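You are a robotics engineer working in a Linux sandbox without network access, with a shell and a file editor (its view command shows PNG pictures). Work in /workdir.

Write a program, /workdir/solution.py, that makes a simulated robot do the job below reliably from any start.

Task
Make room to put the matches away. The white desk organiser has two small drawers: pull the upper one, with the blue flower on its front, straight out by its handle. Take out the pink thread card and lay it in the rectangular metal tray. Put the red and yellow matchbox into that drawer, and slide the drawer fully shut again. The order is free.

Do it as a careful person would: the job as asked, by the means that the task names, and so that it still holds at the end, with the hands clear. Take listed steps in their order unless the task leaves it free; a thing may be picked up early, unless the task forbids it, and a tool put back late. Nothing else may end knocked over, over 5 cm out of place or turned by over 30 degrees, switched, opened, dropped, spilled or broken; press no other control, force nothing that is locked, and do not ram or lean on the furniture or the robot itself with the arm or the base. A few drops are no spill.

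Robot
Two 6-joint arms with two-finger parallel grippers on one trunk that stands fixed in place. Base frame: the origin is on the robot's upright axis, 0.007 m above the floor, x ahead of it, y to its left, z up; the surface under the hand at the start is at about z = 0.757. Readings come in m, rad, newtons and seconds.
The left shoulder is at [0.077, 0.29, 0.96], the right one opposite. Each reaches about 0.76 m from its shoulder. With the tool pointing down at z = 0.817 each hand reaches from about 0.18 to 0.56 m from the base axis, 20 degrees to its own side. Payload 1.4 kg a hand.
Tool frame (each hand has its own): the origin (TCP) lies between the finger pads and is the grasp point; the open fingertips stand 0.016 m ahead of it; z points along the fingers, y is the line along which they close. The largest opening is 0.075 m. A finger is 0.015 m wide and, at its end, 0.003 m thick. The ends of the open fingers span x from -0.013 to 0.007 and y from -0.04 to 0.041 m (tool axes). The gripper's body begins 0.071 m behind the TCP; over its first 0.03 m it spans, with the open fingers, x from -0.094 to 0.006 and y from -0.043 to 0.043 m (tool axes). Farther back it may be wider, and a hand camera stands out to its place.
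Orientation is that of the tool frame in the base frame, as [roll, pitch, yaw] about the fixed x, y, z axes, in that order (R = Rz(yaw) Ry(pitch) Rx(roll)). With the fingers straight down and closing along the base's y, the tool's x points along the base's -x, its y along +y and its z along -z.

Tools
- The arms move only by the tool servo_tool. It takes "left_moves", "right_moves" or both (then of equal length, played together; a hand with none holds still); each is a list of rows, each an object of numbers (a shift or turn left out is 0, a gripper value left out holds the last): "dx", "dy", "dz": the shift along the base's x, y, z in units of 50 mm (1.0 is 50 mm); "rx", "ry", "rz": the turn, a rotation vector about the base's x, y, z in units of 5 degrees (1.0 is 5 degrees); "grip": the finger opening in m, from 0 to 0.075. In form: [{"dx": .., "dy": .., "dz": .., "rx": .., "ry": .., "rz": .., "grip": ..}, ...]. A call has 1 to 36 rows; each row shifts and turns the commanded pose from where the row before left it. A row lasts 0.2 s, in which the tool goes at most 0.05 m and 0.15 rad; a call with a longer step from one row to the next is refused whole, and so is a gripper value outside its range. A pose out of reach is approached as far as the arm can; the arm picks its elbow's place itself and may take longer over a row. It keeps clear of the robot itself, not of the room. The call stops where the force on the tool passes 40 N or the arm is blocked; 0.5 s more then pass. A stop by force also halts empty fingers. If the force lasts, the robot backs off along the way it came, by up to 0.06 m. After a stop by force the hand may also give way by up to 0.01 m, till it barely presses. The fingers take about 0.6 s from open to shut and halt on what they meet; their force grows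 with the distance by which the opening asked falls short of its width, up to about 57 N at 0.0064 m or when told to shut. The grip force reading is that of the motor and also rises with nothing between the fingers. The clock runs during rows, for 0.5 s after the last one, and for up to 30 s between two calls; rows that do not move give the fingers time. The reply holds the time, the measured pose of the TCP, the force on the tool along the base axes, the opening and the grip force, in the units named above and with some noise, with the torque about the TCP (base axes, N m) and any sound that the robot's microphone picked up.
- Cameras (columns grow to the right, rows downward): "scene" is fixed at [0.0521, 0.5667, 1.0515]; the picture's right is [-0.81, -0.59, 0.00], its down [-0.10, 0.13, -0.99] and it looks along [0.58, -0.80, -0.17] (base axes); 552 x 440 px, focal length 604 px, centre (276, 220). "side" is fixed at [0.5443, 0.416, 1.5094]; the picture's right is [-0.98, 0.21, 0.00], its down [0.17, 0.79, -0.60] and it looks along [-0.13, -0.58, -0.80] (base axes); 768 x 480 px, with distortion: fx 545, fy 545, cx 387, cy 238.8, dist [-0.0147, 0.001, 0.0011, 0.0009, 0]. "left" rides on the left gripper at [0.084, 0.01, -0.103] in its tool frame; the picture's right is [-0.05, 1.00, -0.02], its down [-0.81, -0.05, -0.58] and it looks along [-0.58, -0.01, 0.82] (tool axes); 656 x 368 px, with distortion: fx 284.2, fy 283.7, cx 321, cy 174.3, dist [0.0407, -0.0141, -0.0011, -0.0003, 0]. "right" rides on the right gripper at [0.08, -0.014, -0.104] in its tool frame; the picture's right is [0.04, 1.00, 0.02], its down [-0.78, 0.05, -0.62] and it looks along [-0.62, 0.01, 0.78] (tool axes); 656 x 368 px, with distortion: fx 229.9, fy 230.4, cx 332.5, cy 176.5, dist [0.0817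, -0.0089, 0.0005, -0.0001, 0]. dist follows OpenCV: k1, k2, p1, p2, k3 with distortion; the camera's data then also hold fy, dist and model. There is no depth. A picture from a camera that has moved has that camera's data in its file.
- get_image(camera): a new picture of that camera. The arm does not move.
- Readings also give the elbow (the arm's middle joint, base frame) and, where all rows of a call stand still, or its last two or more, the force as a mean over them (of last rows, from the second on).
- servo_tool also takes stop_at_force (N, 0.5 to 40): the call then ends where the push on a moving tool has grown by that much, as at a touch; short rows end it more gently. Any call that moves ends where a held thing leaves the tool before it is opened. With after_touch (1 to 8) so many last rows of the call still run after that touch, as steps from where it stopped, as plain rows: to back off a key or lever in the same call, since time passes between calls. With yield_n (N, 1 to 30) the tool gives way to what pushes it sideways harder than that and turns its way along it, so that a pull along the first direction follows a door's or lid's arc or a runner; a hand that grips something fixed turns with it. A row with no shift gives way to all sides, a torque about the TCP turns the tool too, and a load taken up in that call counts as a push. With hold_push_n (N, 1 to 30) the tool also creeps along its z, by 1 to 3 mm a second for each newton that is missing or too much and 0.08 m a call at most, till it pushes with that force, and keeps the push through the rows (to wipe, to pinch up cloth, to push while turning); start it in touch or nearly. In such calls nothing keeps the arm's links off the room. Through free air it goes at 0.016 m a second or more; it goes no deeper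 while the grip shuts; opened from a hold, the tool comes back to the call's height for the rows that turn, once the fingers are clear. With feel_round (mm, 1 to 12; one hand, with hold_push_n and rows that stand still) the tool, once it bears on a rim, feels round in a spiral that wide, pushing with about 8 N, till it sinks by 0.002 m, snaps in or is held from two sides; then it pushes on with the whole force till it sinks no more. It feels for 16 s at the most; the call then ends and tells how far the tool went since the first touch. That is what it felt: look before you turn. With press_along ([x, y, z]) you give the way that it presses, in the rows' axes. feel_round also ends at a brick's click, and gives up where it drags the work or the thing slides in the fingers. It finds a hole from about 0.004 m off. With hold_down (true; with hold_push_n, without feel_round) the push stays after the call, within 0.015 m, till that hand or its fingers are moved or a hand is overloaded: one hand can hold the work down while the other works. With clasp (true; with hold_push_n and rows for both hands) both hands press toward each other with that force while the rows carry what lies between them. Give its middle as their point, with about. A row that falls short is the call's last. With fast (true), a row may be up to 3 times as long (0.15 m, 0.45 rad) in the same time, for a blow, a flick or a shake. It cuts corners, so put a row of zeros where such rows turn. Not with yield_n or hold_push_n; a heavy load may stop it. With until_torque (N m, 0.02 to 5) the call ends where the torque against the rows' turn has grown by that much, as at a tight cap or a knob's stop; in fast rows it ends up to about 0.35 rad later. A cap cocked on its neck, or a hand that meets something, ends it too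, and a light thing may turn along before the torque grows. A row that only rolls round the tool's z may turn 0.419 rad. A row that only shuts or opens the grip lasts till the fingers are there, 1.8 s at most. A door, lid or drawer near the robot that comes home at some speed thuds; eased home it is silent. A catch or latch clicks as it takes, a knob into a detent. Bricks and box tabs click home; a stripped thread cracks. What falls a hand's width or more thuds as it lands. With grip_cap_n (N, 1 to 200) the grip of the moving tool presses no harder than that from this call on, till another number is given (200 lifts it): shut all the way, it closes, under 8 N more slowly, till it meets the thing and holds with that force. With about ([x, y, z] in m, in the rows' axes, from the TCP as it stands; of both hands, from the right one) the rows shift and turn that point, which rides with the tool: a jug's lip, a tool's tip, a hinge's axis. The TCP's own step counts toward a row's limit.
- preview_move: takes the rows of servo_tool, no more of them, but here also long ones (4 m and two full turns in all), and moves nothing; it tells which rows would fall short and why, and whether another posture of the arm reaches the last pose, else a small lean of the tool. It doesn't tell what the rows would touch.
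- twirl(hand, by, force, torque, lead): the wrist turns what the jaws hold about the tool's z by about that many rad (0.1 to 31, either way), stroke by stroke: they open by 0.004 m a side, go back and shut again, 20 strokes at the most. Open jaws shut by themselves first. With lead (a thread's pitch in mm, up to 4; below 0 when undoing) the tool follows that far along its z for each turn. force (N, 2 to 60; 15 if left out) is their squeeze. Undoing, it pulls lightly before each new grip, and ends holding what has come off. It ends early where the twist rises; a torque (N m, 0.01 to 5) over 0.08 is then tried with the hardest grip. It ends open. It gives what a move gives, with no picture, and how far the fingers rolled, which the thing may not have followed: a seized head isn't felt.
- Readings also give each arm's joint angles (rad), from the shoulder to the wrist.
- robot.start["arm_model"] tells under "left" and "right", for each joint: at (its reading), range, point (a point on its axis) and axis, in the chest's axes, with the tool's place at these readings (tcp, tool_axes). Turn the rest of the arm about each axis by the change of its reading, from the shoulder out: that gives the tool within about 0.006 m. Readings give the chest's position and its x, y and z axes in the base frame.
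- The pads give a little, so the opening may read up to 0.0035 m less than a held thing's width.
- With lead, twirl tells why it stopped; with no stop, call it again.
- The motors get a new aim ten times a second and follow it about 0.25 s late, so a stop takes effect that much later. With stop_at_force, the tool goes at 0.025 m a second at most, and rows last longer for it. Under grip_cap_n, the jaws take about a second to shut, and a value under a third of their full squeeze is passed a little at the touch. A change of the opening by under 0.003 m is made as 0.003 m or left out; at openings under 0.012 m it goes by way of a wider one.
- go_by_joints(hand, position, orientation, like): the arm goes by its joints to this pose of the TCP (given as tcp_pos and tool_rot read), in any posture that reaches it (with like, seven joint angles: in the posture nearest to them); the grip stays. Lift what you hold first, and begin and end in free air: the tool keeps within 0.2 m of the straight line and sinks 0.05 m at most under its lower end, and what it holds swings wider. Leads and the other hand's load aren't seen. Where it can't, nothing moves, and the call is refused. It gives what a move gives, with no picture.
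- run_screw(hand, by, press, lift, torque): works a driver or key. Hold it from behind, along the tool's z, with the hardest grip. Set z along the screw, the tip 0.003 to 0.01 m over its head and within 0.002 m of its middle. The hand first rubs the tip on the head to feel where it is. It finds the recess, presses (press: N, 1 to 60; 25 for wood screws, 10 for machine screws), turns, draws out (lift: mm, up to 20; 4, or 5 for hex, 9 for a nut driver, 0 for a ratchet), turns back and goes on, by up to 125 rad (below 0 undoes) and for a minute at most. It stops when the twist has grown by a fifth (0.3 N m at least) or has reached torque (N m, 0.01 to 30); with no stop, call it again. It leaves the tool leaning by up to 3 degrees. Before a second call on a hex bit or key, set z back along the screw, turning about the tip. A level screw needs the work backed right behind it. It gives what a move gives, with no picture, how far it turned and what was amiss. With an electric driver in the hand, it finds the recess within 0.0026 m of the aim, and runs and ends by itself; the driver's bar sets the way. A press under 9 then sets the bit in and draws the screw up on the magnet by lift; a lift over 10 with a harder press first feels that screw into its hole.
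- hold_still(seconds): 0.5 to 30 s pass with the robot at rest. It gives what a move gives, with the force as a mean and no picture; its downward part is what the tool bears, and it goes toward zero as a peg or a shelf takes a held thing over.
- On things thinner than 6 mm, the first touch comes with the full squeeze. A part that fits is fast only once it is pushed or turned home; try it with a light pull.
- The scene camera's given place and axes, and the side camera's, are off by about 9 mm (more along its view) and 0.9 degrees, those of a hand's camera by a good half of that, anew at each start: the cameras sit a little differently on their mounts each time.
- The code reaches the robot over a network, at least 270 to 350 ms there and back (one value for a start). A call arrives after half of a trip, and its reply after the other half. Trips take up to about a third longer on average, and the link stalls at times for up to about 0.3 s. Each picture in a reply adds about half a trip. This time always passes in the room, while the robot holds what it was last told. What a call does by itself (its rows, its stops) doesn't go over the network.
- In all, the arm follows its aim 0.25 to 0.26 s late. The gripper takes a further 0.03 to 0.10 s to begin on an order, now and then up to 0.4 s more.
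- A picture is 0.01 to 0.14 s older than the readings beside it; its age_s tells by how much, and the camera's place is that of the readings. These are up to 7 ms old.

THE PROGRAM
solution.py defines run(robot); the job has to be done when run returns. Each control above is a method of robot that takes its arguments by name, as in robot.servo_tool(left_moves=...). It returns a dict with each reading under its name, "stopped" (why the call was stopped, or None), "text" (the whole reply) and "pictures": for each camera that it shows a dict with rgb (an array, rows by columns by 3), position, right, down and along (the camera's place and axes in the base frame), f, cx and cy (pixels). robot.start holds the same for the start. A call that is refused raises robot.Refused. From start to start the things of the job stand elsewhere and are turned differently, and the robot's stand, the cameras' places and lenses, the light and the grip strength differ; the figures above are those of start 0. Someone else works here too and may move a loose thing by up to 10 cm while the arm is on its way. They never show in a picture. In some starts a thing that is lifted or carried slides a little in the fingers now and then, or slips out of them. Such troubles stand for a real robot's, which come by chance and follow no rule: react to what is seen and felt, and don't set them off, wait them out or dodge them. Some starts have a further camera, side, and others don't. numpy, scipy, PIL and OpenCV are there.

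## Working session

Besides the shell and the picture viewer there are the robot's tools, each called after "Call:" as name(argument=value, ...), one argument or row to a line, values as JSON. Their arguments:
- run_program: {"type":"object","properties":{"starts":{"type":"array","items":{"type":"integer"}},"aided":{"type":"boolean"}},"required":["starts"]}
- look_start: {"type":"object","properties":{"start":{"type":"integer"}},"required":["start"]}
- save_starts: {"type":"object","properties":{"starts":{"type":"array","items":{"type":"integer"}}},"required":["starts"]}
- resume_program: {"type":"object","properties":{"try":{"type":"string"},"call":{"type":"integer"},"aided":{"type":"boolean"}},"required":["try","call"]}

Start 0 reads:
clock: 0.0
left_tcp_pos: [0.303, 0.1387, 0.9822]
left_tool_rot: [-3.135, 0.0, 3.142]
left_wrist_force: [-0.3, 0.6, 0.6]
left_wrist_torque: [-0.03, 0.04, 0.03]
left_grip_width: 0.075
left_grip_force: 0.1
left_joint angles: [0.508, 0.215, 0.0, 1.578, 1.346, 1.564, 0.508]
left_elbow: [0.127, 0.263, 1.2179]
right_tcp_pos: [0.3224, -0.0817, 0.9496]
right_tool_rot: [3.131, -0.002, -3.138]
right_wrist_force: [-0.2, -0.1, 0.2]
right_wrist_torque: [0.03, -0.01, -0.04]
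right_grip_width: 0.075
right_grip_force: 0.1
right_joint angles: [0.616, 0.403, 0.0, 1.459, 1.276, 1.562, 0.613]
right_elbow: [0.1609, -0.2288, 1.2031]
chest position: [-0.0001, -0.0, 0.9599]
chest axes: [[1.0, 0.0, 0.0], [0.0, 1.0, 0.0], [0.0, 0.0, 1.0]]
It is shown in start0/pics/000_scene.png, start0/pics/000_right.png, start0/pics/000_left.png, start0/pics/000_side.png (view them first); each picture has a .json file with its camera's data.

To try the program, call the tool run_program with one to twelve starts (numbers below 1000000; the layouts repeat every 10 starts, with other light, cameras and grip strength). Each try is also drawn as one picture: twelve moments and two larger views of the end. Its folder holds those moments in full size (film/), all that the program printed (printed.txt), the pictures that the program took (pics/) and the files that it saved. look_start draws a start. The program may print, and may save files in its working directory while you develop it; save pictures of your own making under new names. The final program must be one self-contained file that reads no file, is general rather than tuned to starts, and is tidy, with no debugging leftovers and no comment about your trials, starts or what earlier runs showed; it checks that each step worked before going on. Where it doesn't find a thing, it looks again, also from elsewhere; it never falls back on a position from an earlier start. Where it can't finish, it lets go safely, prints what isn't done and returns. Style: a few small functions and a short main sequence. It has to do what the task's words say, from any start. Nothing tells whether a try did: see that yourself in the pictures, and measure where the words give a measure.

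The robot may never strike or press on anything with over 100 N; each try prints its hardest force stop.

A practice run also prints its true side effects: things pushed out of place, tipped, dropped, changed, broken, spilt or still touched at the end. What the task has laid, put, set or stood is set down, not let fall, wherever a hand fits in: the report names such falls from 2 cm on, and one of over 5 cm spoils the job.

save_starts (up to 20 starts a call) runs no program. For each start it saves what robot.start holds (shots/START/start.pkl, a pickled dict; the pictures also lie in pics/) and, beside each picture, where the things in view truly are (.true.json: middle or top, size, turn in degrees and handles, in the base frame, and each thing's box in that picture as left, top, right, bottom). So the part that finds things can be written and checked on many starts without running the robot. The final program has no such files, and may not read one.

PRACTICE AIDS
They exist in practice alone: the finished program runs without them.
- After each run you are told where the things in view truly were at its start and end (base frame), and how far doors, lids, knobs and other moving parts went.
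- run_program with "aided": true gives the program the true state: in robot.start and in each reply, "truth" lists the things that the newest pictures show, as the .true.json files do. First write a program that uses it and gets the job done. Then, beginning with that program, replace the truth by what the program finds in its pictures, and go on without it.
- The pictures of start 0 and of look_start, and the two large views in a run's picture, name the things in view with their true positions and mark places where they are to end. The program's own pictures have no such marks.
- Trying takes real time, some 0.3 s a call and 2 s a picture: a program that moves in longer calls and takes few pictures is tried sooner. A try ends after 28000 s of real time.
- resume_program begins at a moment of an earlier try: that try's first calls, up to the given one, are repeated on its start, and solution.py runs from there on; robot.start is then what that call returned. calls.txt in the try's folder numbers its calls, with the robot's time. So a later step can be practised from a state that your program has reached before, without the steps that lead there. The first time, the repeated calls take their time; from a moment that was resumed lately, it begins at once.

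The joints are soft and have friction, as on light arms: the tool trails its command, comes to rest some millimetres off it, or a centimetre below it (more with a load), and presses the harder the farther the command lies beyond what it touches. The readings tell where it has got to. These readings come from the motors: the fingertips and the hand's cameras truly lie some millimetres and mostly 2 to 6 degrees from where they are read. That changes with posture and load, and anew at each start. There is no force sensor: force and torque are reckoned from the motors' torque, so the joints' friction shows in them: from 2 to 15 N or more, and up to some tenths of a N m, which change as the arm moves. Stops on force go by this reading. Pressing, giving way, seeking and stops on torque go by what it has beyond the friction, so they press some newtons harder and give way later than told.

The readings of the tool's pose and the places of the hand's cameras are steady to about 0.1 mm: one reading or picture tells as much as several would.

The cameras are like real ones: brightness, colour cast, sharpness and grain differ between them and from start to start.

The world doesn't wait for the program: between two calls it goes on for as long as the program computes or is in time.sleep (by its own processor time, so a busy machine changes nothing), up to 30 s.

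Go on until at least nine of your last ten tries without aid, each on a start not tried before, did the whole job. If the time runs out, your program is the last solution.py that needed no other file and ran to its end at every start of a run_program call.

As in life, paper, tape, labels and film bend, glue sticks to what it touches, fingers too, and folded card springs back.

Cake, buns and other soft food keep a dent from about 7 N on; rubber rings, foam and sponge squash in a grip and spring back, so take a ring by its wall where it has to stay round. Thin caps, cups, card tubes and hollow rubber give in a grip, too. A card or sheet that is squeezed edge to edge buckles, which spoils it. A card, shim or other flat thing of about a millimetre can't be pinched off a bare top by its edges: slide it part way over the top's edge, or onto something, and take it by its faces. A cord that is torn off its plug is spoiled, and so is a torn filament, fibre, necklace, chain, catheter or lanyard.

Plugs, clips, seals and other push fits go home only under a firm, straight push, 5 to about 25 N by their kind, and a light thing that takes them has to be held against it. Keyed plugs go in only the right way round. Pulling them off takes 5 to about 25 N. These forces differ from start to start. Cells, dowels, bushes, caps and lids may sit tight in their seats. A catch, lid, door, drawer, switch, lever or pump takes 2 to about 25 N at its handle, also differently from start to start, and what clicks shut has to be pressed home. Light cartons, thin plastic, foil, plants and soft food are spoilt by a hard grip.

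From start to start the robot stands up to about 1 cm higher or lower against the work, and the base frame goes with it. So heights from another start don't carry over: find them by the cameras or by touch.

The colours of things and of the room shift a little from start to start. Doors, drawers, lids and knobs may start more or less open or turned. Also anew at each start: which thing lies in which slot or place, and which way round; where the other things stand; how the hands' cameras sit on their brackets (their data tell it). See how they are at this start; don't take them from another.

```bash
cd /workdir; ls -laR . | head -50; cat start0/pics/*.json; nproc; free -g; python3 -c "import cv2, numpy, scipy; print(cv2.__version__, numpy.__version__, scipy.__version__)"
```

```text
.:
total 16
drwxr-xr-x  4 agent agent 4096 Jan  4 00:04 .
drwxr-xr-x 22 root  root  4096 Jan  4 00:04 ..
drwxr-xr-x  2 agent agent 4096 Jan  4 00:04 pics
drwxr-xr-x  3 agent agent 4096 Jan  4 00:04 start0

./pics:
total 8
drwxr-xr-x 2 agent agent 4096 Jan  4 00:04 .
drwxr-xr-x 4 agent agent 4096 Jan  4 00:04 ..

./start0:
total 12
drwxr-xr-x 3 agent agent 4096 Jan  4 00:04 .
drwxr-xr-x 4 agent agent 4096 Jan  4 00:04 ..
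drwxr-xr-x 2 agent agent 4096 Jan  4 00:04 pics

./start0/pics:
total 1500
drwxr-xr-x 2 agent agent   4096 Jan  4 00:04 .
drwxr-xr-x 3 agent agent   4096 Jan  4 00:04 ..
-rw-r--r-- 1 agent agent    276 Jan  1  1970 000_left.json
-rw-r--r-- 1 agent agent 335030 Jan  1  1970 000_left.png
-rw-r--r-- 1 agent agent    277 Jan  1  1970 000_right.json
-rw-r--r-- 1 agent agent 298952 Jan  1  1970 000_right.png
-rw-r--r-- 1 agent agent    198 Jan  1  1970 000_scene.json
-rw-r--r-- 1 agent agent 399710 Jan  1  1970 000_scene.png
-rw-r--r-- 1 agent agent    273 Jan  1  1970 000_side.json
-rw-r--r-- 1 agent agent 473754 Jan  1  1970 000_side.png
{"position": [0.219, 0.149, 1.085], "right": [0.0453, 0.9989, 0.0144], "down": [0.8145, -0.0453, 0.5784], "along": [0.5783, -0.0145, -0.8157], "f": 284.2, "cx": 321.0, "cy": 174.3, "fy": 283.7, "dist": [0.0407, -0.0141, -0.0011, -0.0003, 0], "model": "radial", "age_s": 0.034}{"position": [0.2429, -0.096, 1.0531], "right": [-0.0454, 0.9989, -0.0147], "down": [0.784, 0.0448, 0.6191], "along": [0.6191, 0.0166, -0.7851], "f": 229.9, "cx": 332.5, "cy": 176.5, "fy": 230.4, "dist": [0.0817, -0.0089, 0.0005, -0.0001, 0], "model": "radial", "age_s": 0.021}{"position": [0.0521, 0.5667, 1.0515], "right": [-0.8065, -0.5912, 0.0], "down": [-0.0986, 0.1345, -0.986], "along": [0.5829, -0.7952, -0.1667], "f": 604.4, "cx": 276.0, "cy": 220.0, "age_s": 0.044}{"position": [0.5443, 0.416, 1.5094], "right": [-0.9775, 0.211, 0.0], "down": [0.1695, 0.7851, -0.5957], "along": [-0.1257, -0.5823, -0.8032], "f": 545.0, "cx": 387.0, "cy": 238.8, "fy": 545.0, "dist": [-0.0147, 0.001, 0.0011, 0.0009, 0], "model": "radial", "age_s": 0.027}2
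               total        used        free      shared  buff/cache   available
Mem:               3           0           3           0           0           3
Swap:              0           0           0
4.12.0 2.3.5 1.16.1
```

View /workdir/start0/pics/000_scene.png

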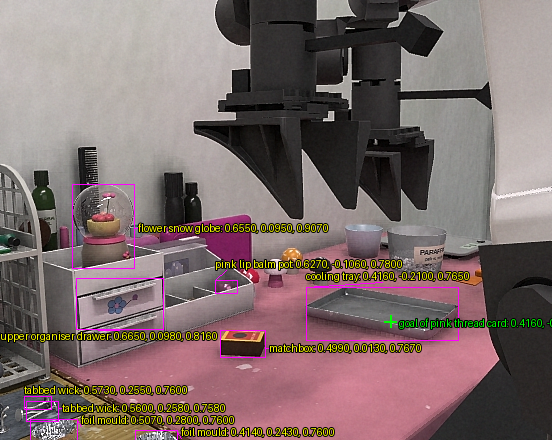

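View /workdir/start0/pics/000_right.png

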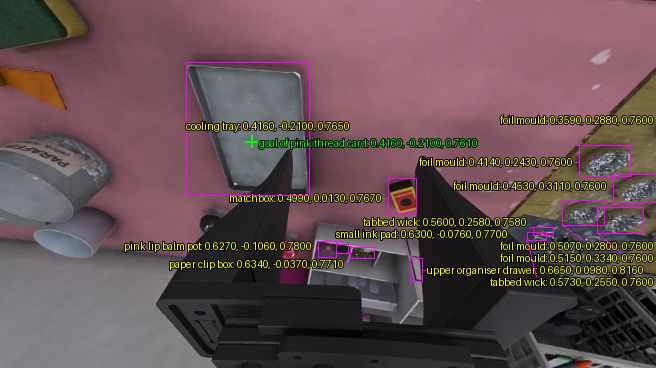

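View /workdir/start0/pics/000_left.png

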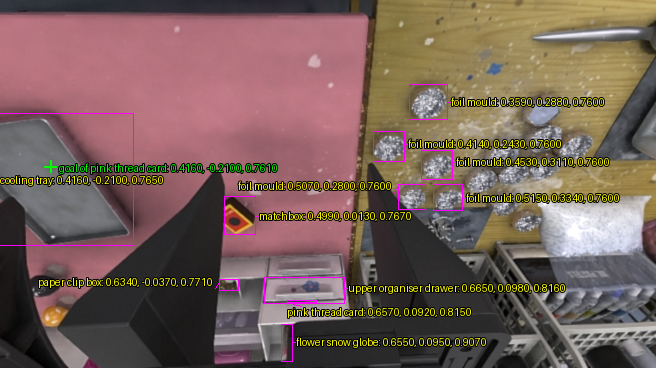

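View /workdir/start0/pics/000_side.png

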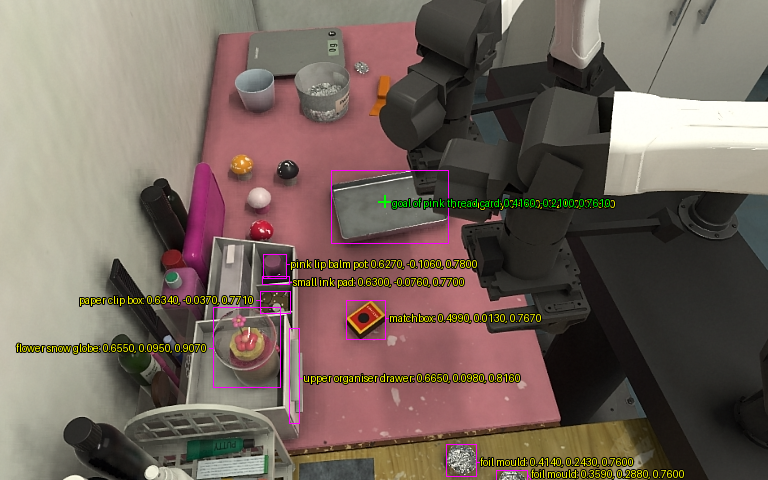

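Call:
save_starts(
  starts=[0,1,2,3,4,5,6,7,8,9,10,11,12,13,14,15,16,17,18,19],
)

```text
shots/0: start.pkl, pics/000_scene.true.json, pics/000_right.true.json, pics/000_left.true.json, pics/000_side.true.json
shots/1: start.pkl, pics/000_scene.true.json, pics/000_right.true.json, pics/000_left.true.json, pics/000_side.true.json
shots/2: start.pkl, pics/000_scene.true.json, pics/000_right.true.json, pics/000_left.true.json, pics/000_side.true.json
shots/3: start.pkl, pics/000_scene.true.json, pics/000_right.true.json, pics/000_left.true.json, pics/000_side.true.json
shots/4: start.pkl, pics/000_scene.true.json, pics/000_right.true.json, pics/000_left.true.json, pics/000_side.true.json
shots/5: start.pkl, pics/000_scene.true.json, pics/000_right.true.json, pics/000_left.true.json, pics/000_side.true.json
shots/6: start.pkl, pics/000_scene.true.json, pics/000_right.true.json, pics/000_left.true.json, pics/000_side.true.json
shots/7: start.pkl, pics/000_scene.true.json, pics/000_right.true.json, pics/000_left.true.json, pics/000_side.true.json
shots/8: start.pkl, pics/000_scene.true.json, pics/000_right.true.json, pics/000_left.true.json, pics/000_side.true.json
shots/9: start.pkl, pics/000_scene.true.json, pics/000_right.true.json, pics/000_left.true.json, pics/000_side.true.json
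shots/10: start.pkl, pics/000_scene.true.json, pics/000_right.true.json, pics/000_left.true.json, pics/000_side.true.json
shots/11: start.pkl, pics/000_scene.true.json, pics/000_right.true.json, pics/000_left.true.json, pics/000_side.true.json
shots/12: start.pkl, pics/000_scene.true.json, pics/000_right.true.json, pics/000_left.true.json, pics/000_side.true.json
shots/13: start.pkl, pics/000_scene.true.json, pics/000_right.true.json, pics/000_left.true.json, pics/000_side.true.json
shots/14: start.pkl, pics/000_scene.true.json, pics/000_right.true.json, pics/000_left.true.json, pics/000_side.true.json
shots/15: start.pkl, pics/000_scene.true.json, pics/000_right.true.json, pics/000_left.true.json, pics/000_side.true.json
shots/16: start.pkl, pics/000_scene.true.json, pics/000_right.true.json, pics/000_left.true.json, pics/000_side.true.json
shots/17: start.pkl, pics/000_scene.true.json, pics/000_right.true.json, pics/000_left.true.json, pics/000_side.true.json
shots/18: start.pkl, pics/000_scene.true.json, pics/000_right.true.json, pics/000_left.true.json, pics/000_side.true.json
shots/19: start.pkl, pics/000_scene.true.json, pics/000_right.true.json, pics/000_left.true.json, pics/000_side.true.json
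```

```bash
cd /workdir; ls shots/0 shots/0/pics; cat shots/0/pics/000_left.true.json; echo; python3 -c "
import pickle
s=pickle.load(open('shots/0/start.pkl','rb'))
for k,v in s.items():
    if k=='pictures':
        for c,p in v.items(): print(c,{kk:(vv if kk!='rgb' else vv.shape) for kk,vv in p.items()})
    else: print(k,repr(v))
"
```

```text
shots/0:
pics
start.pkl

shots/0/pics:
000_left.json
000_left.png
000_left.true.json
000_right.json
000_right.png
000_right.true.json
000_scene.json
000_scene.png
000_scene.true.json
000_side.json
000_side.png
000_side.true.json
{"time_s": 0.0, "things": [{"name": "upper organiser drawer", "centre": [0.665, 0.098, 0.816], "handles": [[0.609, 0.104, 0.839]], "moves": "slides", "axis": [-0.99, 0.11, 0.0], "now": 0.0, "shut_open": [0.0, 0.085], "box": [264, 277, 344, 303]}, {"name": "pink thread card", "centre": [0.657, 0.092, 0.815], "size": [0.045, 0.03, 0.012], "yaw": -84.0, "tilt": 0, "foot_top_z": [0.809, 0.821], "box": [287, 300, 316, 302]}, {"name": "candle tray", "top": [0.416, -0.21, 0.761], "size": [0.184, 0.124], "yaw": 1.0}, {"name": "matchbox", "centre": [0.499, 0.013, 0.767], "size": [0.035, 0.05, 0.02], "yaw": -62.0, "tilt": 0, "foot_top_z": [0.757, 0.777], "box": [224, 196, 255, 234]}, {"name": "cooling tray", "centre": [0.416, -0.21, 0.765], "size": [0.19, 0.13, 0.016], "yaw": 1.0, "tilt": 0, "foot_top_z": [0.757, 0.773], "box": [-28, 113, 133, 245]}, {"name": "foil mould", "centre": [0.414, 0.243, 0.76], "size": [0.039, 0.039, 0.014], "yaw": -75.0, "tilt": 0, "foot_top_z": [0.753, 0.767], "box": [373, 131, 404, 161]}, {"name": "foil mould", "centre": [0.359, 0.288, 0.76], "size": [0.039, 0.039, 0.014], "yaw": 34.0, "tilt": 0, "foot_top_z": [0.753, 0.767], "box": [409, 84, 447, 119]}, {"name": "foil mould", "centre":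 [0.453, 0.311, 0.76], "size": [0.039, 0.039, 0.014], "yaw": -111.0, "tilt": 0, "foot_top_z": [0.753, 0.767], "box": [421, 150, 452, 179]}, {"name": "foil mould", "centre": [0.507, 0.28, 0.76], "size": [0.039, 0.039, 0.014], "yaw": 157.0, "tilt": 0, "foot_top_z": [0.753, 0.767], "box": [398, 184, 425, 209]}, {"name": "pink lip balm pot", "centre": [0.627, -0.106, 0.78], "size": [0.033, 0.033, 0.039], "yaw": -96.0, "tilt": 0, "foot_top_z": [0.76, 0.799]}, {"name": "small ink pad", "centre": [0.63, -0.076, 0.77], "size": [0.022, 0.042, 0.02], "yaw": -96.0, "tilt": 0, "foot_top_z": [0.76, 0.78]}, {"name": "tabbed wick", "centre": [0.56, 0.258, 0.758], "size": [0.015, 0.013, 0.029], "yaw": 148.0, "tilt": 103, "foot_top_z": [0.747, 0.77]}, {"name": "paper clip box", "centre": [0.634, -0.037, 0.771], "size": [0.042, 0.044, 0.022], "yaw": -96.0, "tilt": 0, "foot_top_z": [0.76, 0.782], "box": [219, 279, 238, 290]}, {"name": "flower snow globe", "centre": [0.655, 0.095, 0.907], "size": [0.074, 0.074, 0.12], "yaw": -96.0, "tilt": 0, "foot_top_z": [0.847, 0.967], "box": [281, 324, 292, 361]}, {"name": "foil mould", "centre": [0.515, 0.334, 0.76], "size": [0.039, 0.039, 0.014], "yaw": 13.0, "tilt": 0, "foot_top_z": [0.753, 0.767], "box": [433, 184, 462, 210]}, {"name": "tabbed wick", "centre": [0.573, 0.255, 0.76], "size": [0.013, 0.013, 0.024], "yaw": -14.0, "tilt": 97, "foot_top_z": [0.75, 0.77]}]}
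stopped None
text 'clock: 0.0\nleft_tcp_pos: [0.303, 0.1387, 0.9822]\nleft_tool_rot: [-3.135, 0.0, 3.142]\nleft_wrist_force: [-0.3, 0.6, 0.6]\nleft_wrist_torque: [-0.03, 0.04, 0.03]\nleft_grip_width: 0.075\nleft_grip_force: 0.1\nleft_joint angles: [0.508, 0.215, 0.0, 1.578, 1.346, 1.564, 0.508]\nleft_elbow: [0.127, 0.263, 1.2179]\nright_tcp_pos: [0.3224, -0.0817, 0.9496]\nright_tool_rot: [3.131, -0.002, -3.138]\nright_wrist_force: [-0.2, -0.1, 0.2]\nright_wrist_torque: [0.03, -0.01, -0.04]\nright_grip_width: 0.075\nright_grip_force: 0.1\nright_joint angles: [0.616, 0.403, 0.0, 1.459, 1.276, 1.562, 0.613]\nright_elbow: [0.1609, -0.2288, 1.2031]\nchest position: [-0.0001, -0.0, 0.9599]\nchest axes: [[1.0, 0.0, 0.0], [0.0, 1.0, 0.0], [0.0, 0.0, 1.0]]'
clock 0.0
left_tcp_pos [0.303, 0.1387, 0.9822]
left_tool_rot [-3.135, 0.0, 3.142]
left_wrist_force [-0.3, 0.6, 0.6]
left_wrist_torque [-0.03, 0.04, 0.03]
left_grip_width 0.075
left_grip_force 0.1
left_joint angles [0.508, 0.215, 0.0, 1.578, 1.346, 1.564, 0.508]
left_elbow [0.127, 0.263, 1.2179]
right_tcp_pos [0.3224, -0.0817, 0.9496]
right_tool_rot [3.131, -0.002, -3.138]
right_wrist_force [-0.2, -0.1, 0.2]
right_wrist_torque [0.03, -0.01, -0.04]
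right_grip_width 0.075
right_grip_force 0.1
right_joint angles [0.616, 0.403, 0.0, 1.459, 1.276, 1.562, 0.613]
right_elbow [0.1609, -0.2288, 1.2031]
chest position [-0.0001, -0.0, 0.9599]
chest axes [[1.0, 0.0, 0.0], [0.0, 1.0, 0.0], [0.0, 0.0, 1.0]]
scene {'position': array([0.0521, 0.5667, 1.0515]), 'right': array([-0.8065, -0.5912,  0.    ]), 'down': array([-0.0986,  0.1345, -0.986 ]), 'along': array([ 0.5829, -0.7952, -0.1667]), 'f': 604.4, 'cx': 276.0, 'cy': 220.0, 'age_s': 0.044, 'rgb': (440, 552, 3)}
right {'position': array([ 0.2429, -0.096 ,  1.0531]), 'right': array([-0.0454,  0.9989, -0.0147]), 'down': array([0.784 , 0.0448, 0.6191]), 'along': array([ 0.6191,  0.0166, -0.7851]), 'f': 229.9, 'cx': 332.5, 'cy': 176.5, 'fy': 230.4, 'dist': array([ 0.0817, -0.0089,  0.0005, -0.0001,  0.    ]), 'model': 'radial', 'age_s': 0.021, 'rgb': (368, 656, 3)}
left {'position': array([0.219, 0.149, 1.085]), 'right': array([0.0453, 0.9989, 0.0144]), 'down': array([ 0.8145, -0.0453,  0.5784]), 'along': array([ 0.5783, -0.0145, -0.8157]), 'f': 284.2, 'cx': 321.0, 'cy': 174.3, 'fy': 283.7, 'dist': array([ 0.0407, -0.0141, -0.0011, -0.0003,  0.    ]), 'model': 'radial', 'age_s': 0.034, 'rgb': (368, 656, 3)}
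side {'position': array([0.5443, 0.416 , 1.5094]), 'right': array([-0.9775,  0.211 ,  0.    ]), 'down': array([ 0.1695,  0.7851, -0.5957]), 'along': array([-0.1257, -0.5823, -0.8032]), 'f': 545.0, 'cx': 387.0, 'cy': 238.8, 'fy': 545.0, 'dist': array([-0.0147,  0.001 ,  0.0011,  0.0009,  0.    ]), 'model': 'radial', 'age_s': 0.027, 'rgb': (480, 768, 3)}
arm_model {'left': {'at': [0.50859, 0.21502, 0.0, 1.5776, 1.34547, 1.56434, 0.50859], 'range': [[-2.58309, 3.01942], [-1.53589, 2.05949], [0.0, 0.0], [0.03491, 3.05433], [-1.53589, 1.53589], [0.03491, 3.10669], [-2.05949, 2.05949]], 'point': [[0.06, 0.3, -0.0409], [0.0775, 0.2902, 0.0], [0.0775, 0.2902, 0.0], [0.1266, 0.2628, 0.2579], [0.3469, 0.14, 0.2626], [0.3817, 0.1207, 0.1887], [0.3472, 0.1396, 0.1533]], 'axis': [[0.0, 0.0, -1.0], [0.487, 0.8734, 0.0], [0.0, 0.0, 0.0], [0.487, 0.8734, 0.0], [0.487, 0.8734, 0.0], [0.8734, -0.487, 0.0036], [0.0001, 0.0075, 1.0]], 'slides': [False, False, False, False, False, False, False], 'tcp': [0.3032, 0.1387, 0.0223], 'tool_axes': [[-1.0, 0.0001, 0.0001], [0.0001, 1.0, -0.0075], [-0.0001, -0.0075, -1.0]]}, 'right': {'at': [0.61593, 0.40247, 0.0, 1.45944, 1.27496, 1.56224, 0.61296], 'range': [[-2.58309, 3.01942], [-1.53589, 2.05949], [0.0, 0.0], [0.03491, 3.05433], [-1.53589, 1.53589], [0.03491, 3.10669], [-2.05949, 2.05949]], 'point': [[0.06, -0.3, -0.0409], [0.0763, -0.2884, 0.0], [0.0763, -0.2884, 0.0], [0.1607, -0.2287, 0.2429], [0.3663, -0.0831, 0.23], [0.3989, -0.0601, 0.1562], [0.3666, -0.0826, 0.1207]], 'axis': [[0.0, 0.0, 1.0], [-0.5778, 0.8162, 0.0], [0.0, 0.0, 0.0], [-0.5778, 0.8162, 0.0], [-0.5778, 0.8162, 0.0], [-0.8162, -0.5777, -0.0046], [-0.0012, 0.0097, -1.0]], 'slides': [False, False, False, False, False, False, False], 'tcp': [0.3224, -0.0815, -0.0102], 'tool_axes':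 [[-1.0, -0.003, 0.0012], [-0.003, 1.0, 0.0097], [-0.0012, 0.0097, -1.0]]}}
```

```bash
cd /workdir; python3 -c "
import json,pickle,glob
for i in range(20):
    s=pickle.load(open(f'shots/{i}/start.pkl','rb'))
    d={}
    for f in glob.glob(f'shots/{i}/pics/*.true.json'):
        for t in json.load(open(f))['things']: d[t['name']]=t
    print('==',i,list(s['pictures']),s['left_tcp_pos'],s['right_tcp_pos'],[ (p['rgb'].shape[:2],p['f']) for p in s['pictures'].values()], s['pictures']['scene']['position'])
    for n in ['upper organiser drawer','pink thread card','matchbox','cooling tray','flower snow globe']:
        t=d.get(n)
        if t: print('   ',n,{k:v for k,v in t.items() if k not in('name','box','moves')})
    print('   others',[n for n in d if n not in ['upper organiser drawer','pink thread card','matchbox','cooling tray','flower snow globe']])
"
```

```text
== 0 ['scene', 'right', 'left', 'side'] [0.303, 0.1387, 0.9822] [0.3224, -0.0817, 0.9496] [((440, 552), 604.4), ((368, 656), 229.9), ((368, 656), 284.2), ((480, 768), 545.0)] [0.0521 0.5667 1.0515]
    upper organiser drawer {'centre': [0.665, 0.098, 0.816], 'handles': [[0.609, 0.104, 0.839]], 'axis': [-0.99, 0.11, 0.0], 'now': 0.0, 'shut_open': [0.0, 0.085]}
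    pink thread card {'centre': [0.657, 0.092, 0.815], 'size': [0.045, 0.03, 0.012], 'yaw': -84.0, 'tilt': 0, 'foot_top_z': [0.809, 0.821]}
    matchbox {'centre': [0.499, 0.013, 0.767], 'size': [0.035, 0.05, 0.02], 'yaw': -62.0, 'tilt': 0, 'foot_top_z': [0.757, 0.777]}
    cooling tray {'centre': [0.416, -0.21, 0.765], 'size': [0.19, 0.13, 0.016], 'yaw': 1.0, 'tilt': 0, 'foot_top_z': [0.757, 0.773]}
    flower snow globe {'centre': [0.655, 0.095, 0.907], 'size': [0.074, 0.074, 0.12], 'yaw': -96.0, 'tilt': 0, 'foot_top_z': [0.847, 0.967]}
   others ['candle tray', 'foil mould', 'pink lip balm pot', 'small ink pad', 'tabbed wick', 'paper clip box']
== 1 ['scene', 'right', 'left', 'side'] [0.3377, 0.2029, 0.9475] [0.2701, -0.0238, 0.9486] [((440, 552), 604.4), ((368, 656), 286.4), ((368, 656), 243.4), ((480, 768), 604.5)] [-0.181   0.7958  1.3256]
    upper organiser drawer {'centre': [0.626, 0.163, 0.814], 'handles': [[0.57, 0.163, 0.838]], 'axis': [-1.0, 0.0, 0.0], 'now': 0.0, 'shut_open': [0.0, 0.085]}
    pink thread card {'centre': [0.619, 0.156, 0.813], 'size': [0.045, 0.03, 0.012], 'yaw': -78.0, 'tilt': 0, 'foot_top_z': [0.807, 0.819]}
    matchbox {'centre': [0.453, 0.159, 0.766], 'size': [0.035, 0.05, 0.02], 'yaw': -131.0, 'tilt': 0, 'foot_top_z': [0.756, 0.776]}
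    cooling tray {'centre': [0.463, -0.059, 0.764], 'size': [0.19, 0.13, 0.016], 'yaw': 1.0, 'tilt': 0, 'foot_top_z': [0.756, 0.772]}
    flower snow globe {'centre': [0.617, 0.159, 0.906], 'size': [0.074, 0.074, 0.12], 'yaw': -90.0, 'tilt': 0, 'foot_top_z': [0.846, 0.965]}
   others ['candle tray', 'foil mould', 'tabbed wick']
== 2 ['scene', 'right', 'left', 'side'] [0.3064, 0.3227, 0.9827] [0.2714, -0.0132, 0.9634] [((440, 552), 604.4), ((368, 656), 260.6), ((368, 656), 266.7), ((480, 768), 625.3)] [ 0.0354 -0.9044  1.3752]
    upper organiser drawer {'centre': [0.626, 0.283, 0.829], 'handles': [[0.57, 0.277, 0.853]], 'axis': [-0.99, -0.1, 0.0], 'now': 0.0, 'shut_open': [0.0, 0.085]}
    pink thread card {'centre': [0.62, 0.275, 0.828], 'size': [0.045, 0.03, 0.012], 'yaw': -72.0, 'tilt': 0, 'foot_top_z': [0.822, 0.834]}
    matchbox {'centre': [0.424, 0.167, 0.781], 'size': [0.035, 0.05, 0.02], 'yaw': 161.0, 'tilt': 0, 'foot_top_z': [0.771, 0.791]}
    cooling tray {'centre': [0.342, -0.023, 0.779], 'size': [0.19, 0.13, 0.016], 'yaw': 135.0, 'tilt': 0, 'foot_top_z': [0.771, 0.787]}
   others ['candle tray', 'foil mould', 'tabbed wick']
== 3 ['scene', 'right', 'left', 'side'] [0.2442, 0.4827, 0.9852] [0.3156, -0.1109, 0.9614] [((440, 552), 600.1), ((368, 656), 227.5), ((368, 656), 265.1), ((480, 768), 644.3)] [ 0.1211 -0.6521  1.1929]
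    upper organiser drawer {'top': [0.656, 0.144, 0.818], 'size': [0.116, 0.096], 'yaw': -86.0}
    matchbox {'centre': [0.295, -0.037, 0.779], 'size': [0.035, 0.05, 0.02], 'yaw': -29.0, 'tilt': 0, 'foot_top_z': [0.769, 0.789]}
    cooling tray {'centre': [0.486, -0.186, 0.777], 'size': [0.19, 0.13, 0.016], 'yaw': 168.0, 'tilt': 0, 'foot_top_z': [0.769, 0.785]}
   others ['candle tray', 'steel spoon', 'hot plate knob', 'wax-filled foil mould', 'wax pan', 'foil mould', 'hot plate', 'square felt mat']
== 4 ['scene', 'right', 'left', 'side'] [0.3449, 0.2598, 0.9856] [0.2713, -0.0322, 0.9562] [((440, 552), 604.4), ((368, 656), 234.0), ((368, 656), 224.7), ((480, 768), 521.5)] [0.0092 0.9968 1.2021]
    upper organiser drawer {'centre': [0.632, 0.221, 0.822], 'handles': [[0.576, 0.217, 0.846]], 'axis': [-1.0, -0.07, 0.0], 'now': 0.0, 'shut_open': [0.0, 0.085]}
    pink thread card {'centre': [0.625, 0.214, 0.822], 'size': [0.045, 0.03, 0.012], 'yaw': -74.0, 'tilt': 0, 'foot_top_z': [0.816, 0.828]}
    matchbox {'centre': [0.445, 0.17, 0.774], 'size': [0.035, 0.05, 0.02], 'yaw': -166.0, 'tilt': 0, 'foot_top_z': [0.764, 0.784]}
    cooling tray {'centre': [0.439, -0.071, 0.772], 'size': [0.19, 0.13, 0.016], 'yaw': -135.0, 'tilt': 0, 'foot_top_z': [0.764, 0.78]}
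    flower snow globe {'centre': [0.623, 0.217, 0.914], 'size': [0.074, 0.074, 0.12], 'yaw': -86.0, 'tilt': 0, 'foot_top_z': [0.854, 0.974]}
   others ['candle tray', 'foil mould', 'tabbed wick', 'super glue tube']
== 5 ['scene', 'right', 'left', 'side'] [0.2963, 0.2616, 0.9635] [0.2715, -0.0143, 0.964] [((440, 552), 604.4), ((368, 656), 270.1), ((368, 656), 274.9), ((480, 768), 619.2)] [-0.2439  1.4287  1.2847]
    upper organiser drawer {'centre': [0.644, 0.191, 0.83], 'handles': [[0.588, 0.195, 0.854]], 'axis': [-1.0, 0.06, 0.0], 'now': 0.0, 'shut_open': [0.0, 0.085]}
    pink thread card {'centre': [0.637, 0.185, 0.829], 'size': [0.045, 0.03, 0.012], 'yaw': -82.0, 'tilt': 0, 'foot_top_z': [0.823, 0.835]}
    matchbox {'centre': [0.313, 0.181, 0.782], 'size': [0.035, 0.05, 0.02], 'yaw': -176.0, 'tilt': 0, 'foot_top_z': [0.772, 0.792]}
    cooling tray {'centre': [0.302, -0.053, 0.78], 'size': [0.19, 0.13, 0.016], 'yaw': -173.0, 'tilt': 0, 'foot_top_z': [0.772, 0.788]}
   others ['candle tray', 'foil mould', 'tabbed wick', 'wax-filled foil mould']
== 6 ['scene', 'right', 'left', 'side'] [0.3524, 0.3236, 0.958] [0.2713, -0.0102, 0.9586] [((440, 552), 604.4), ((368, 656), 259.2), ((368, 656), 287.2), ((480, 768), 637.9)] [-0.1568  1.0059  1.1573]
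    upper organiser drawer {'top': [0.629, 0.214, 0.816], 'size': [0.116, 0.096], 'yaw': -85.0}
    pink thread card {'centre': [0.616, 0.206, 0.823], 'size': [0.045, 0.03, 0.012], 'yaw': -73.0, 'tilt': 0, 'foot_top_z': [0.817, 0.829]}
    matchbox {'centre': [0.318, 0.17, 0.776], 'size': [0.035, 0.05, 0.02], 'yaw': 79.0, 'tilt': 0, 'foot_top_z': [0.766, 0.786]}
   others ['candle tray', 'foil mould', 'tabbed wick']
== 7 ['scene', 'right', 'left', 'side'] [0.2984, 0.2592, 0.9637] [0.2723, -0.0269, 0.9645] [((440, 552), 604.4), ((368, 656), 269.8), ((368, 656), 262.8), ((480, 768), 613.0)] [-0.114   0.9845  1.2698]
    upper organiser drawer {'centre': [0.661, 0.173, 0.83], 'handles': [[0.604, 0.172, 0.854]], 'axis': [-1.0, -0.02, 0.0], 'now': 0.0, 'shut_open': [0.0, 0.085]}
    pink thread card {'centre': [0.654, 0.165, 0.829], 'size': [0.045, 0.03, 0.012], 'yaw': -77.0, 'tilt': 0, 'foot_top_z': [0.823, 0.835]}
    matchbox {'centre': [0.38, 0.19, 0.782], 'size': [0.035, 0.05, 0.02], 'yaw': -19.0, 'tilt': 0, 'foot_top_z': [0.772, 0.792]}
    cooling tray {'centre': [0.356, -0.064, 0.78], 'size': [0.19, 0.13, 0.016], 'yaw': -96.0, 'tilt': 0, 'foot_top_z': [0.772, 0.788]}
   others ['candle tray', 'foil mould', 'wax-filled foil mould', 'tabbed wick']
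== 8 ['scene', 'right', 'left', 'side'] [0.3294, 0.2663, 0.9642] [0.2729, 0.0016, 0.9647] [((440, 552), 604.4), ((368, 656), 229.1), ((368, 656), 251.2), ((480, 768), 588.2)] [-0.1109  1.0423  1.1945]
    upper organiser drawer {'centre': [0.6, 0.236, 0.83], 'handles': [[0.544, 0.232, 0.854]], 'axis': [-1.0, -0.07, 0.0], 'now': 0.0, 'shut_open': [0.0, 0.085]}
    pink thread card {'centre': [0.593, 0.229, 0.83], 'size': [0.045, 0.03, 0.012], 'yaw': -74.0, 'tilt': 0, 'foot_top_z': [0.824, 0.836]}
    matchbox {'centre': [0.363, 0.219, 0.782], 'size': [0.035, 0.05, 0.02], 'yaw': -65.0, 'tilt': 0, 'foot_top_z': [0.772, 0.792]}
    cooling tray {'centre': [0.323, -0.058, 0.78], 'size': [0.19, 0.13, 0.016], 'yaw': -150.0, 'tilt': 0, 'foot_top_z': [0.772, 0.788]}
    flower snow globe {'centre': [0.591, 0.231, 0.922], 'size': [0.074, 0.074, 0.12], 'yaw': -86.0, 'tilt': 0, 'foot_top_z': [0.862, 0.982]}
   others ['candle tray', 'foil mould', 'tabbed wick']
== 9 ['scene', 'right', 'left', 'side'] [0.3166, 0.3484, 1.0247] [0.2699, -0.0333, 0.9629] [((440, 552), 604.4), ((368, 656), 273.5), ((368, 656), 267.6), ((480, 768), 619.2)] [0.0158 0.6348 1.1934]
    upper organiser drawer {'centre': [0.67, 0.213, 0.828], 'handles': [[0.614, 0.212, 0.852]], 'axis': [-1.0, -0.02, 0.0], 'now': 0.0, 'shut_open': [0.0, 0.085]}
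    pink thread card {'centre': [0.663, 0.206, 0.828], 'size': [0.045, 0.03, 0.012], 'yaw': -77.0, 'tilt': 0, 'foot_top_z': [0.822, 0.834]}
    matchbox {'centre': [0.32, 0.188, 0.78], 'size': [0.035, 0.05, 0.02], 'yaw': 106.0, 'tilt': 0, 'foot_top_z': [0.77, 0.79]}
    cooling tray {'centre': [0.484, 0.058, 0.778], 'size': [0.19, 0.13, 0.016], 'yaw': -128.0, 'tilt': 0, 'foot_top_z': [0.77, 0.786]}
   others ['candle tray', 'foil mould', 'wax-filled foil mould', 'tabbed wick']
== 10 ['scene', 'right', 'left', 'side'] [0.3438, 0.1957, 0.9524] [0.3181, -0.1035, 0.9524] [((440, 552), 602.8), ((368, 656), 251.2), ((368, 656), 262.2), ((480, 768), 625.3)] [0.1647 0.6246 1.0988]
    upper organiser drawer {'centre': [0.665, 0.098, 0.818], 'handles': [[0.609, 0.104, 0.842]], 'axis': [-0.99, 0.11, 0.0], 'now': 0.0, 'shut_open': [0.0, 0.085]}
    pink thread card {'centre': [0.657, 0.092, 0.817], 'size': [0.045, 0.03, 0.012], 'yaw': -84.0, 'tilt': 0, 'foot_top_z': [0.811, 0.823]}
    matchbox {'centre': [0.499, 0.013, 0.77], 'size': [0.035, 0.05, 0.02], 'yaw': -62.0, 'tilt': 0, 'foot_top_z': [0.76, 0.78]}
    cooling tray {'centre': [0.416, -0.21, 0.768], 'size': [0.19, 0.13, 0.016], 'yaw': 1.0, 'tilt': 0, 'foot_top_z': [0.76, 0.776]}
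   others ['candle tray', 'foil mould', 'tabbed wick', 'wax-filled foil mould']
== 11 ['scene', 'right', 'left', 'side'] [0.3208, 0.2291, 0.9526] [0.2715, -0.0292, 0.9524] [((440, 552), 604.4), ((368, 656), 256.7), ((368, 656), 224.6), ((480, 768), 619.2)] [0.1609 0.69   1.0383]
    upper organiser drawer {'centre': [0.626, 0.163, 0.819], 'handles': [[0.57, 0.163, 0.842]], 'axis': [-1.0, 0.0, 0.0], 'now': 0.0, 'shut_open': [0.0, 0.085]}
    pink thread card {'centre': [0.619, 0.156, 0.818], 'size': [0.045, 0.03, 0.012], 'yaw': -78.0, 'tilt': 0, 'foot_top_z': [0.812, 0.824]}
    matchbox {'centre': [0.453, 0.159, 0.77], 'size': [0.035, 0.05, 0.02], 'yaw': -131.0, 'tilt': 0, 'foot_top_z': [0.76, 0.78]}
    cooling tray {'centre': [0.463, -0.059, 0.768], 'size': [0.19, 0.13, 0.016], 'yaw': 1.0, 'tilt': 0, 'foot_top_z': [0.76, 0.776]}
   others ['candle tray', 'foil mould', 'tabbed wick']
== 12 ['scene', 'right', 'left', 'side'] [0.2787, 0.282, 0.9891] [0.2713, -0.0108, 0.9649] [((440, 552), 604.4), ((368, 656), 269.1), ((368, 656), 267.0), ((480, 768), 631.6)] [ 0.0565 -0.6089  1.1202]
    upper organiser drawer {'centre': [0.626, 0.283, 0.83], 'handles': [[0.57, 0.277, 0.854]], 'axis': [-0.99, -0.1, 0.0], 'now': 0.0, 'shut_open': [0.0, 0.085]}
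    pink thread card {'centre': [0.62, 0.275, 0.829], 'size': [0.045, 0.03, 0.012], 'yaw': -72.0, 'tilt': 0, 'foot_top_z': [0.823, 0.835]}
    matchbox {'centre': [0.424, 0.167, 0.782], 'size': [0.035, 0.05, 0.02], 'yaw': 161.0, 'tilt': 0, 'foot_top_z': [0.772, 0.792]}
    cooling tray {'centre': [0.342, -0.023, 0.78], 'size': [0.19, 0.13, 0.016], 'yaw': 135.0, 'tilt': 0, 'foot_top_z': [0.772, 0.788]}
   others ['candle tray', 'foil mould', 'tabbed wick']
== 13 ['scene', 'right', 'left', 'side'] [0.3322, 0.2175, 0.9527] [0.2591, -0.0831, 0.9881] [((440, 552), 604.4), ((368, 656), 262.5), ((368, 656), 261.9), ((480, 768), 517.8)] [-0.8778  1.2591  1.639 ]
    upper organiser drawer {'centre': [0.65, 0.144, 0.819], 'handles': [[0.594, 0.14, 0.843]], 'axis': [-1.0, -0.07, 0.0], 'now': 0.0, 'shut_open': [0.0, 0.085]}
    pink thread card {'centre': [0.643, 0.136, 0.818], 'size': [0.045, 0.03, 0.012], 'yaw': -74.0, 'tilt': 0, 'foot_top_z': [0.812, 0.824]}
    matchbox {'centre': [0.295, -0.037, 0.771], 'size': [0.035, 0.05, 0.02], 'yaw': -29.0, 'tilt': 0, 'foot_top_z': [0.761, 0.781]}
   others ['candle tray', 'foil mould', 'tabbed wick', 'wax-filled foil mould']
== 14 ['scene', 'right', 'left', 'side'] [0.2886, 0.2711, 1.0189] [0.27, -0.0424, 0.9548] [((440, 552), 604.4), ((368, 656), 256.9), ((368, 656), 272.8), ((480, 768), 513.9)] [-0.0336  0.9637  1.2733]
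    upper organiser drawer {'centre': [0.632, 0.222, 0.821], 'handles': [[0.576, 0.218, 0.845]], 'axis': [-1.0, -0.07, 0.0], 'now': 0.0, 'shut_open': [0.0, 0.085]}
    pink thread card {'centre': [0.625, 0.214, 0.82], 'size': [0.045, 0.03, 0.012], 'yaw': -74.0, 'tilt': 0, 'foot_top_z': [0.814, 0.826]}
    matchbox {'centre': [0.445, 0.17, 0.773], 'size': [0.035, 0.05, 0.02], 'yaw': -166.0, 'tilt': 0, 'foot_top_z': [0.763, 0.783]}
    cooling tray {'centre': [0.439, -0.071, 0.771], 'size': [0.19, 0.13, 0.016], 'yaw': -135.0, 'tilt': 0, 'foot_top_z': [0.763, 0.779]}
   others ['candle tray', 'foil mould', 'tabbed wick', 'wax-filled foil mould']
== 15 ['scene', 'right', 'left', 'side'] [0.2809, 0.2784, 0.9507] [0.2702, -0.0283, 0.9508] [((440, 552), 604.4), ((368, 656), 274.1), ((368, 656), 256.2), ((480, 768), 585.4)] [0.0283 0.7528 1.1232]
    upper organiser drawer {'centre': [0.644, 0.191, 0.817], 'handles': [[0.588, 0.195, 0.841]], 'axis': [-1.0, 0.06, 0.0], 'now': 0.0, 'shut_open': [0.0, 0.085]}
    pink thread card {'centre': [0.637, 0.185, 0.816], 'size': [0.045, 0.03, 0.012], 'yaw': -82.0, 'tilt': 0, 'foot_top_z': [0.81, 0.822]}
    matchbox {'centre': [0.313, 0.181, 0.769], 'size': [0.035, 0.05, 0.02], 'yaw': -176.0, 'tilt': 0, 'foot_top_z': [0.759, 0.779]}
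    cooling tray {'centre': [0.302, -0.053, 0.767], 'size': [0.19, 0.13, 0.016], 'yaw': -173.0, 'tilt': 0, 'foot_top_z': [0.759, 0.775]}
   others ['candle tray', 'foil mould', 'wax-filled foil mould', 'tabbed wick']
== 16 ['scene', 'right', 'left', 'side'] [0.3179, 0.232, 0.9477] [0.267, -0.0553, 0.9478] [((440, 552), 590.3), ((368, 656), 266.4), ((368, 656), 233.4), ((480, 768), 625.3)] [ 0.1254 -0.5532  1.1769]
    upper organiser drawer {'top': [0.629, 0.214, 0.805], 'size': [0.116, 0.096], 'yaw': -85.0}
    pink thread card {'centre': [0.616, 0.206, 0.813], 'size': [0.045, 0.03, 0.012], 'yaw': -73.0, 'tilt': 0, 'foot_top_z': [0.807, 0.819]}
    matchbox {'centre': [0.318, 0.17, 0.766], 'size': [0.035, 0.05, 0.02], 'yaw': 79.0, 'tilt': 0, 'foot_top_z': [0.756, 0.776]}
    cooling tray {'centre': [0.428, -0.037, 0.764], 'size': [0.19, 0.13, 0.016], 'yaw': -21.0, 'tilt': 0, 'foot_top_z': [0.756, 0.772]}
    flower snow globe {'centre': [0.614, 0.208, 0.905], 'size': [0.074, 0.074, 0.12], 'yaw': -85.0, 'tilt': 0, 'foot_top_z': [0.846, 0.965]}
   others ['candle tray', 'foil mould', 'tabbed wick']
== 17 ['scene', 'right', 'left', 'side'] [0.3311, 0.2795, 0.9604] [0.2663, -0.0533, 0.962] [((440, 552), 604.4), ((368, 656), 264.3), ((368, 656), 279.9), ((480, 768), 615.2)] [-0.1126  1.0418  1.1089]
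    upper organiser drawer {'centre': [0.661, 0.173, 0.827], 'handles': [[0.604, 0.172, 0.851]], 'axis': [-1.0, -0.02, 0.0], 'now': 0.0, 'shut_open': [0.0, 0.085]}
    pink thread card {'centre': [0.654, 0.165, 0.826], 'size': [0.045, 0.03, 0.012], 'yaw': -77.0, 'tilt': 0, 'foot_top_z': [0.82, 0.832]}
    matchbox {'centre': [0.38, 0.19, 0.779], 'size': [0.035, 0.05, 0.02], 'yaw': -19.0, 'tilt': 0, 'foot_top_z': [0.769, 0.789]}
    cooling tray {'centre': [0.356, -0.064, 0.777], 'size': [0.19, 0.13, 0.016], 'yaw': -96.0, 'tilt': 0, 'foot_top_z': [0.769, 0.785]}
   others ['candle tray', 'foil mould', 'wax-filled foil mould', 'tabbed wick']
== 18 ['scene', 'right', 'left', 'side'] [0.3397, 0.3961, 0.9551] [0.2703, -0.0196, 0.9768] [((440, 552), 604.4), ((368, 656), 225.6), ((368, 656), 291.9), ((480, 768), 637.9)] [ 0.1648 -0.6364  1.0999]
    upper organiser drawer {'top': [0.606, 0.237, 0.813], 'size': [0.116, 0.096], 'yaw': -86.0}
    matchbox {'centre': [0.363, 0.219, 0.773], 'size': [0.035, 0.05, 0.02], 'yaw': -65.0, 'tilt': 0, 'foot_top_z': [0.763, 0.783]}
    cooling tray {'centre': [0.323, -0.058, 0.771], 'size': [0.19, 0.13, 0.016], 'yaw': -150.0, 'tilt': 0, 'foot_top_z': [0.763, 0.779]}
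   others ['candle tray', 'foil mould', 'tabbed wick']
== 19 ['scene', 'right', 'left', 'side'] [0.3347, 0.2635, 1.0083] [0.2705, -0.0288, 0.9549] [((440, 552), 592.8), ((368, 656), 244.9), ((368, 656), 249.3), ((480, 768), 631.6)] [0.0572 0.5963 1.206 ]
    upper organiser drawer {'centre': [0.67, 0.213, 0.821], 'handles': [[0.614, 0.212, 0.844]], 'axis': [-1.0, -0.02, 0.0], 'now': 0.0, 'shut_open': [0.0, 0.085]}
    pink thread card {'centre': [0.663, 0.206, 0.82], 'size': [0.045, 0.03, 0.012], 'yaw': -77.0, 'tilt': 0, 'foot_top_z': [0.814, 0.826]}
    matchbox {'centre': [0.32, 0.188, 0.772], 'size': [0.035, 0.05, 0.02], 'yaw': 106.0, 'tilt': 0, 'foot_top_z': [0.762, 0.782]}
    cooling tray {'centre': [0.484, 0.058, 0.77], 'size': [0.19, 0.13, 0.016], 'yaw': -128.0, 'tilt': 0, 'foot_top_z': [0.762, 0.778]}
    flower snow globe {'centre': [0.661, 0.209, 0.912], 'size': [0.074, 0.074, 0.12], 'yaw': -89.0, 'tilt': 0, 'foot_top_z': [0.852, 0.972]}
   others ['candle tray', 'foil mould', 'tabbed wick']
```

```bash
cd /workdir; mkdir -p v; cat > mont.py <<'E'
import cv2,sys,numpy as np
def mont(files,out,cols=2,scale=1.0,labels=None):
    ims=[cv2.imread(f) if isinstance(f,str) else f for f in files]
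    ims=[cv2.resize(i,None,fx=scale,fy=scale,interpolation=cv2.INTER_CUBIC if scale>1 else cv2.INTER_AREA) for i in ims]
    h=max(i.shape[0] for i in ims);w=max(i.shape[1] for i in ims)
    rows=(len(ims)+cols-1)//cols
    M=np.zeros((rows*h,cols*w,3),np.uint8)
    for k,i in enumerate(ims):
        i=i.copy()
        lab=labels[k] if labels else (files[k][-34:] if isinstance(files[k],str) else str(k))
        cv2.putText(i,lab,(3,14),0,0.45,(0,255,255),1)
        M[k//cols*h:k//cols*h+i.shape[0],k%cols*w:k%cols*w+i.shape[1]]=i
    cv2.imwrite(out,M)
if __name__=='__main__':
    mont(sys.argv[4:],sys.argv[1],int(sys.argv[2]),float(sys.argv[3]))
E
python3 mont.py v/a.png 3 0.8 shots/{1,2,3,4,5,6,7,8,9}/pics/000_side.png; python3 mont.py v/b.png 3 0.9 shots/{1,2,3,4,5,6,7,8,9}/pics/000_left.png;  python3 mont.py v/c.png 3 1 shots/{1,2,9,10,11,12}/pics/000_scene.png
```

```text
(no output)
```

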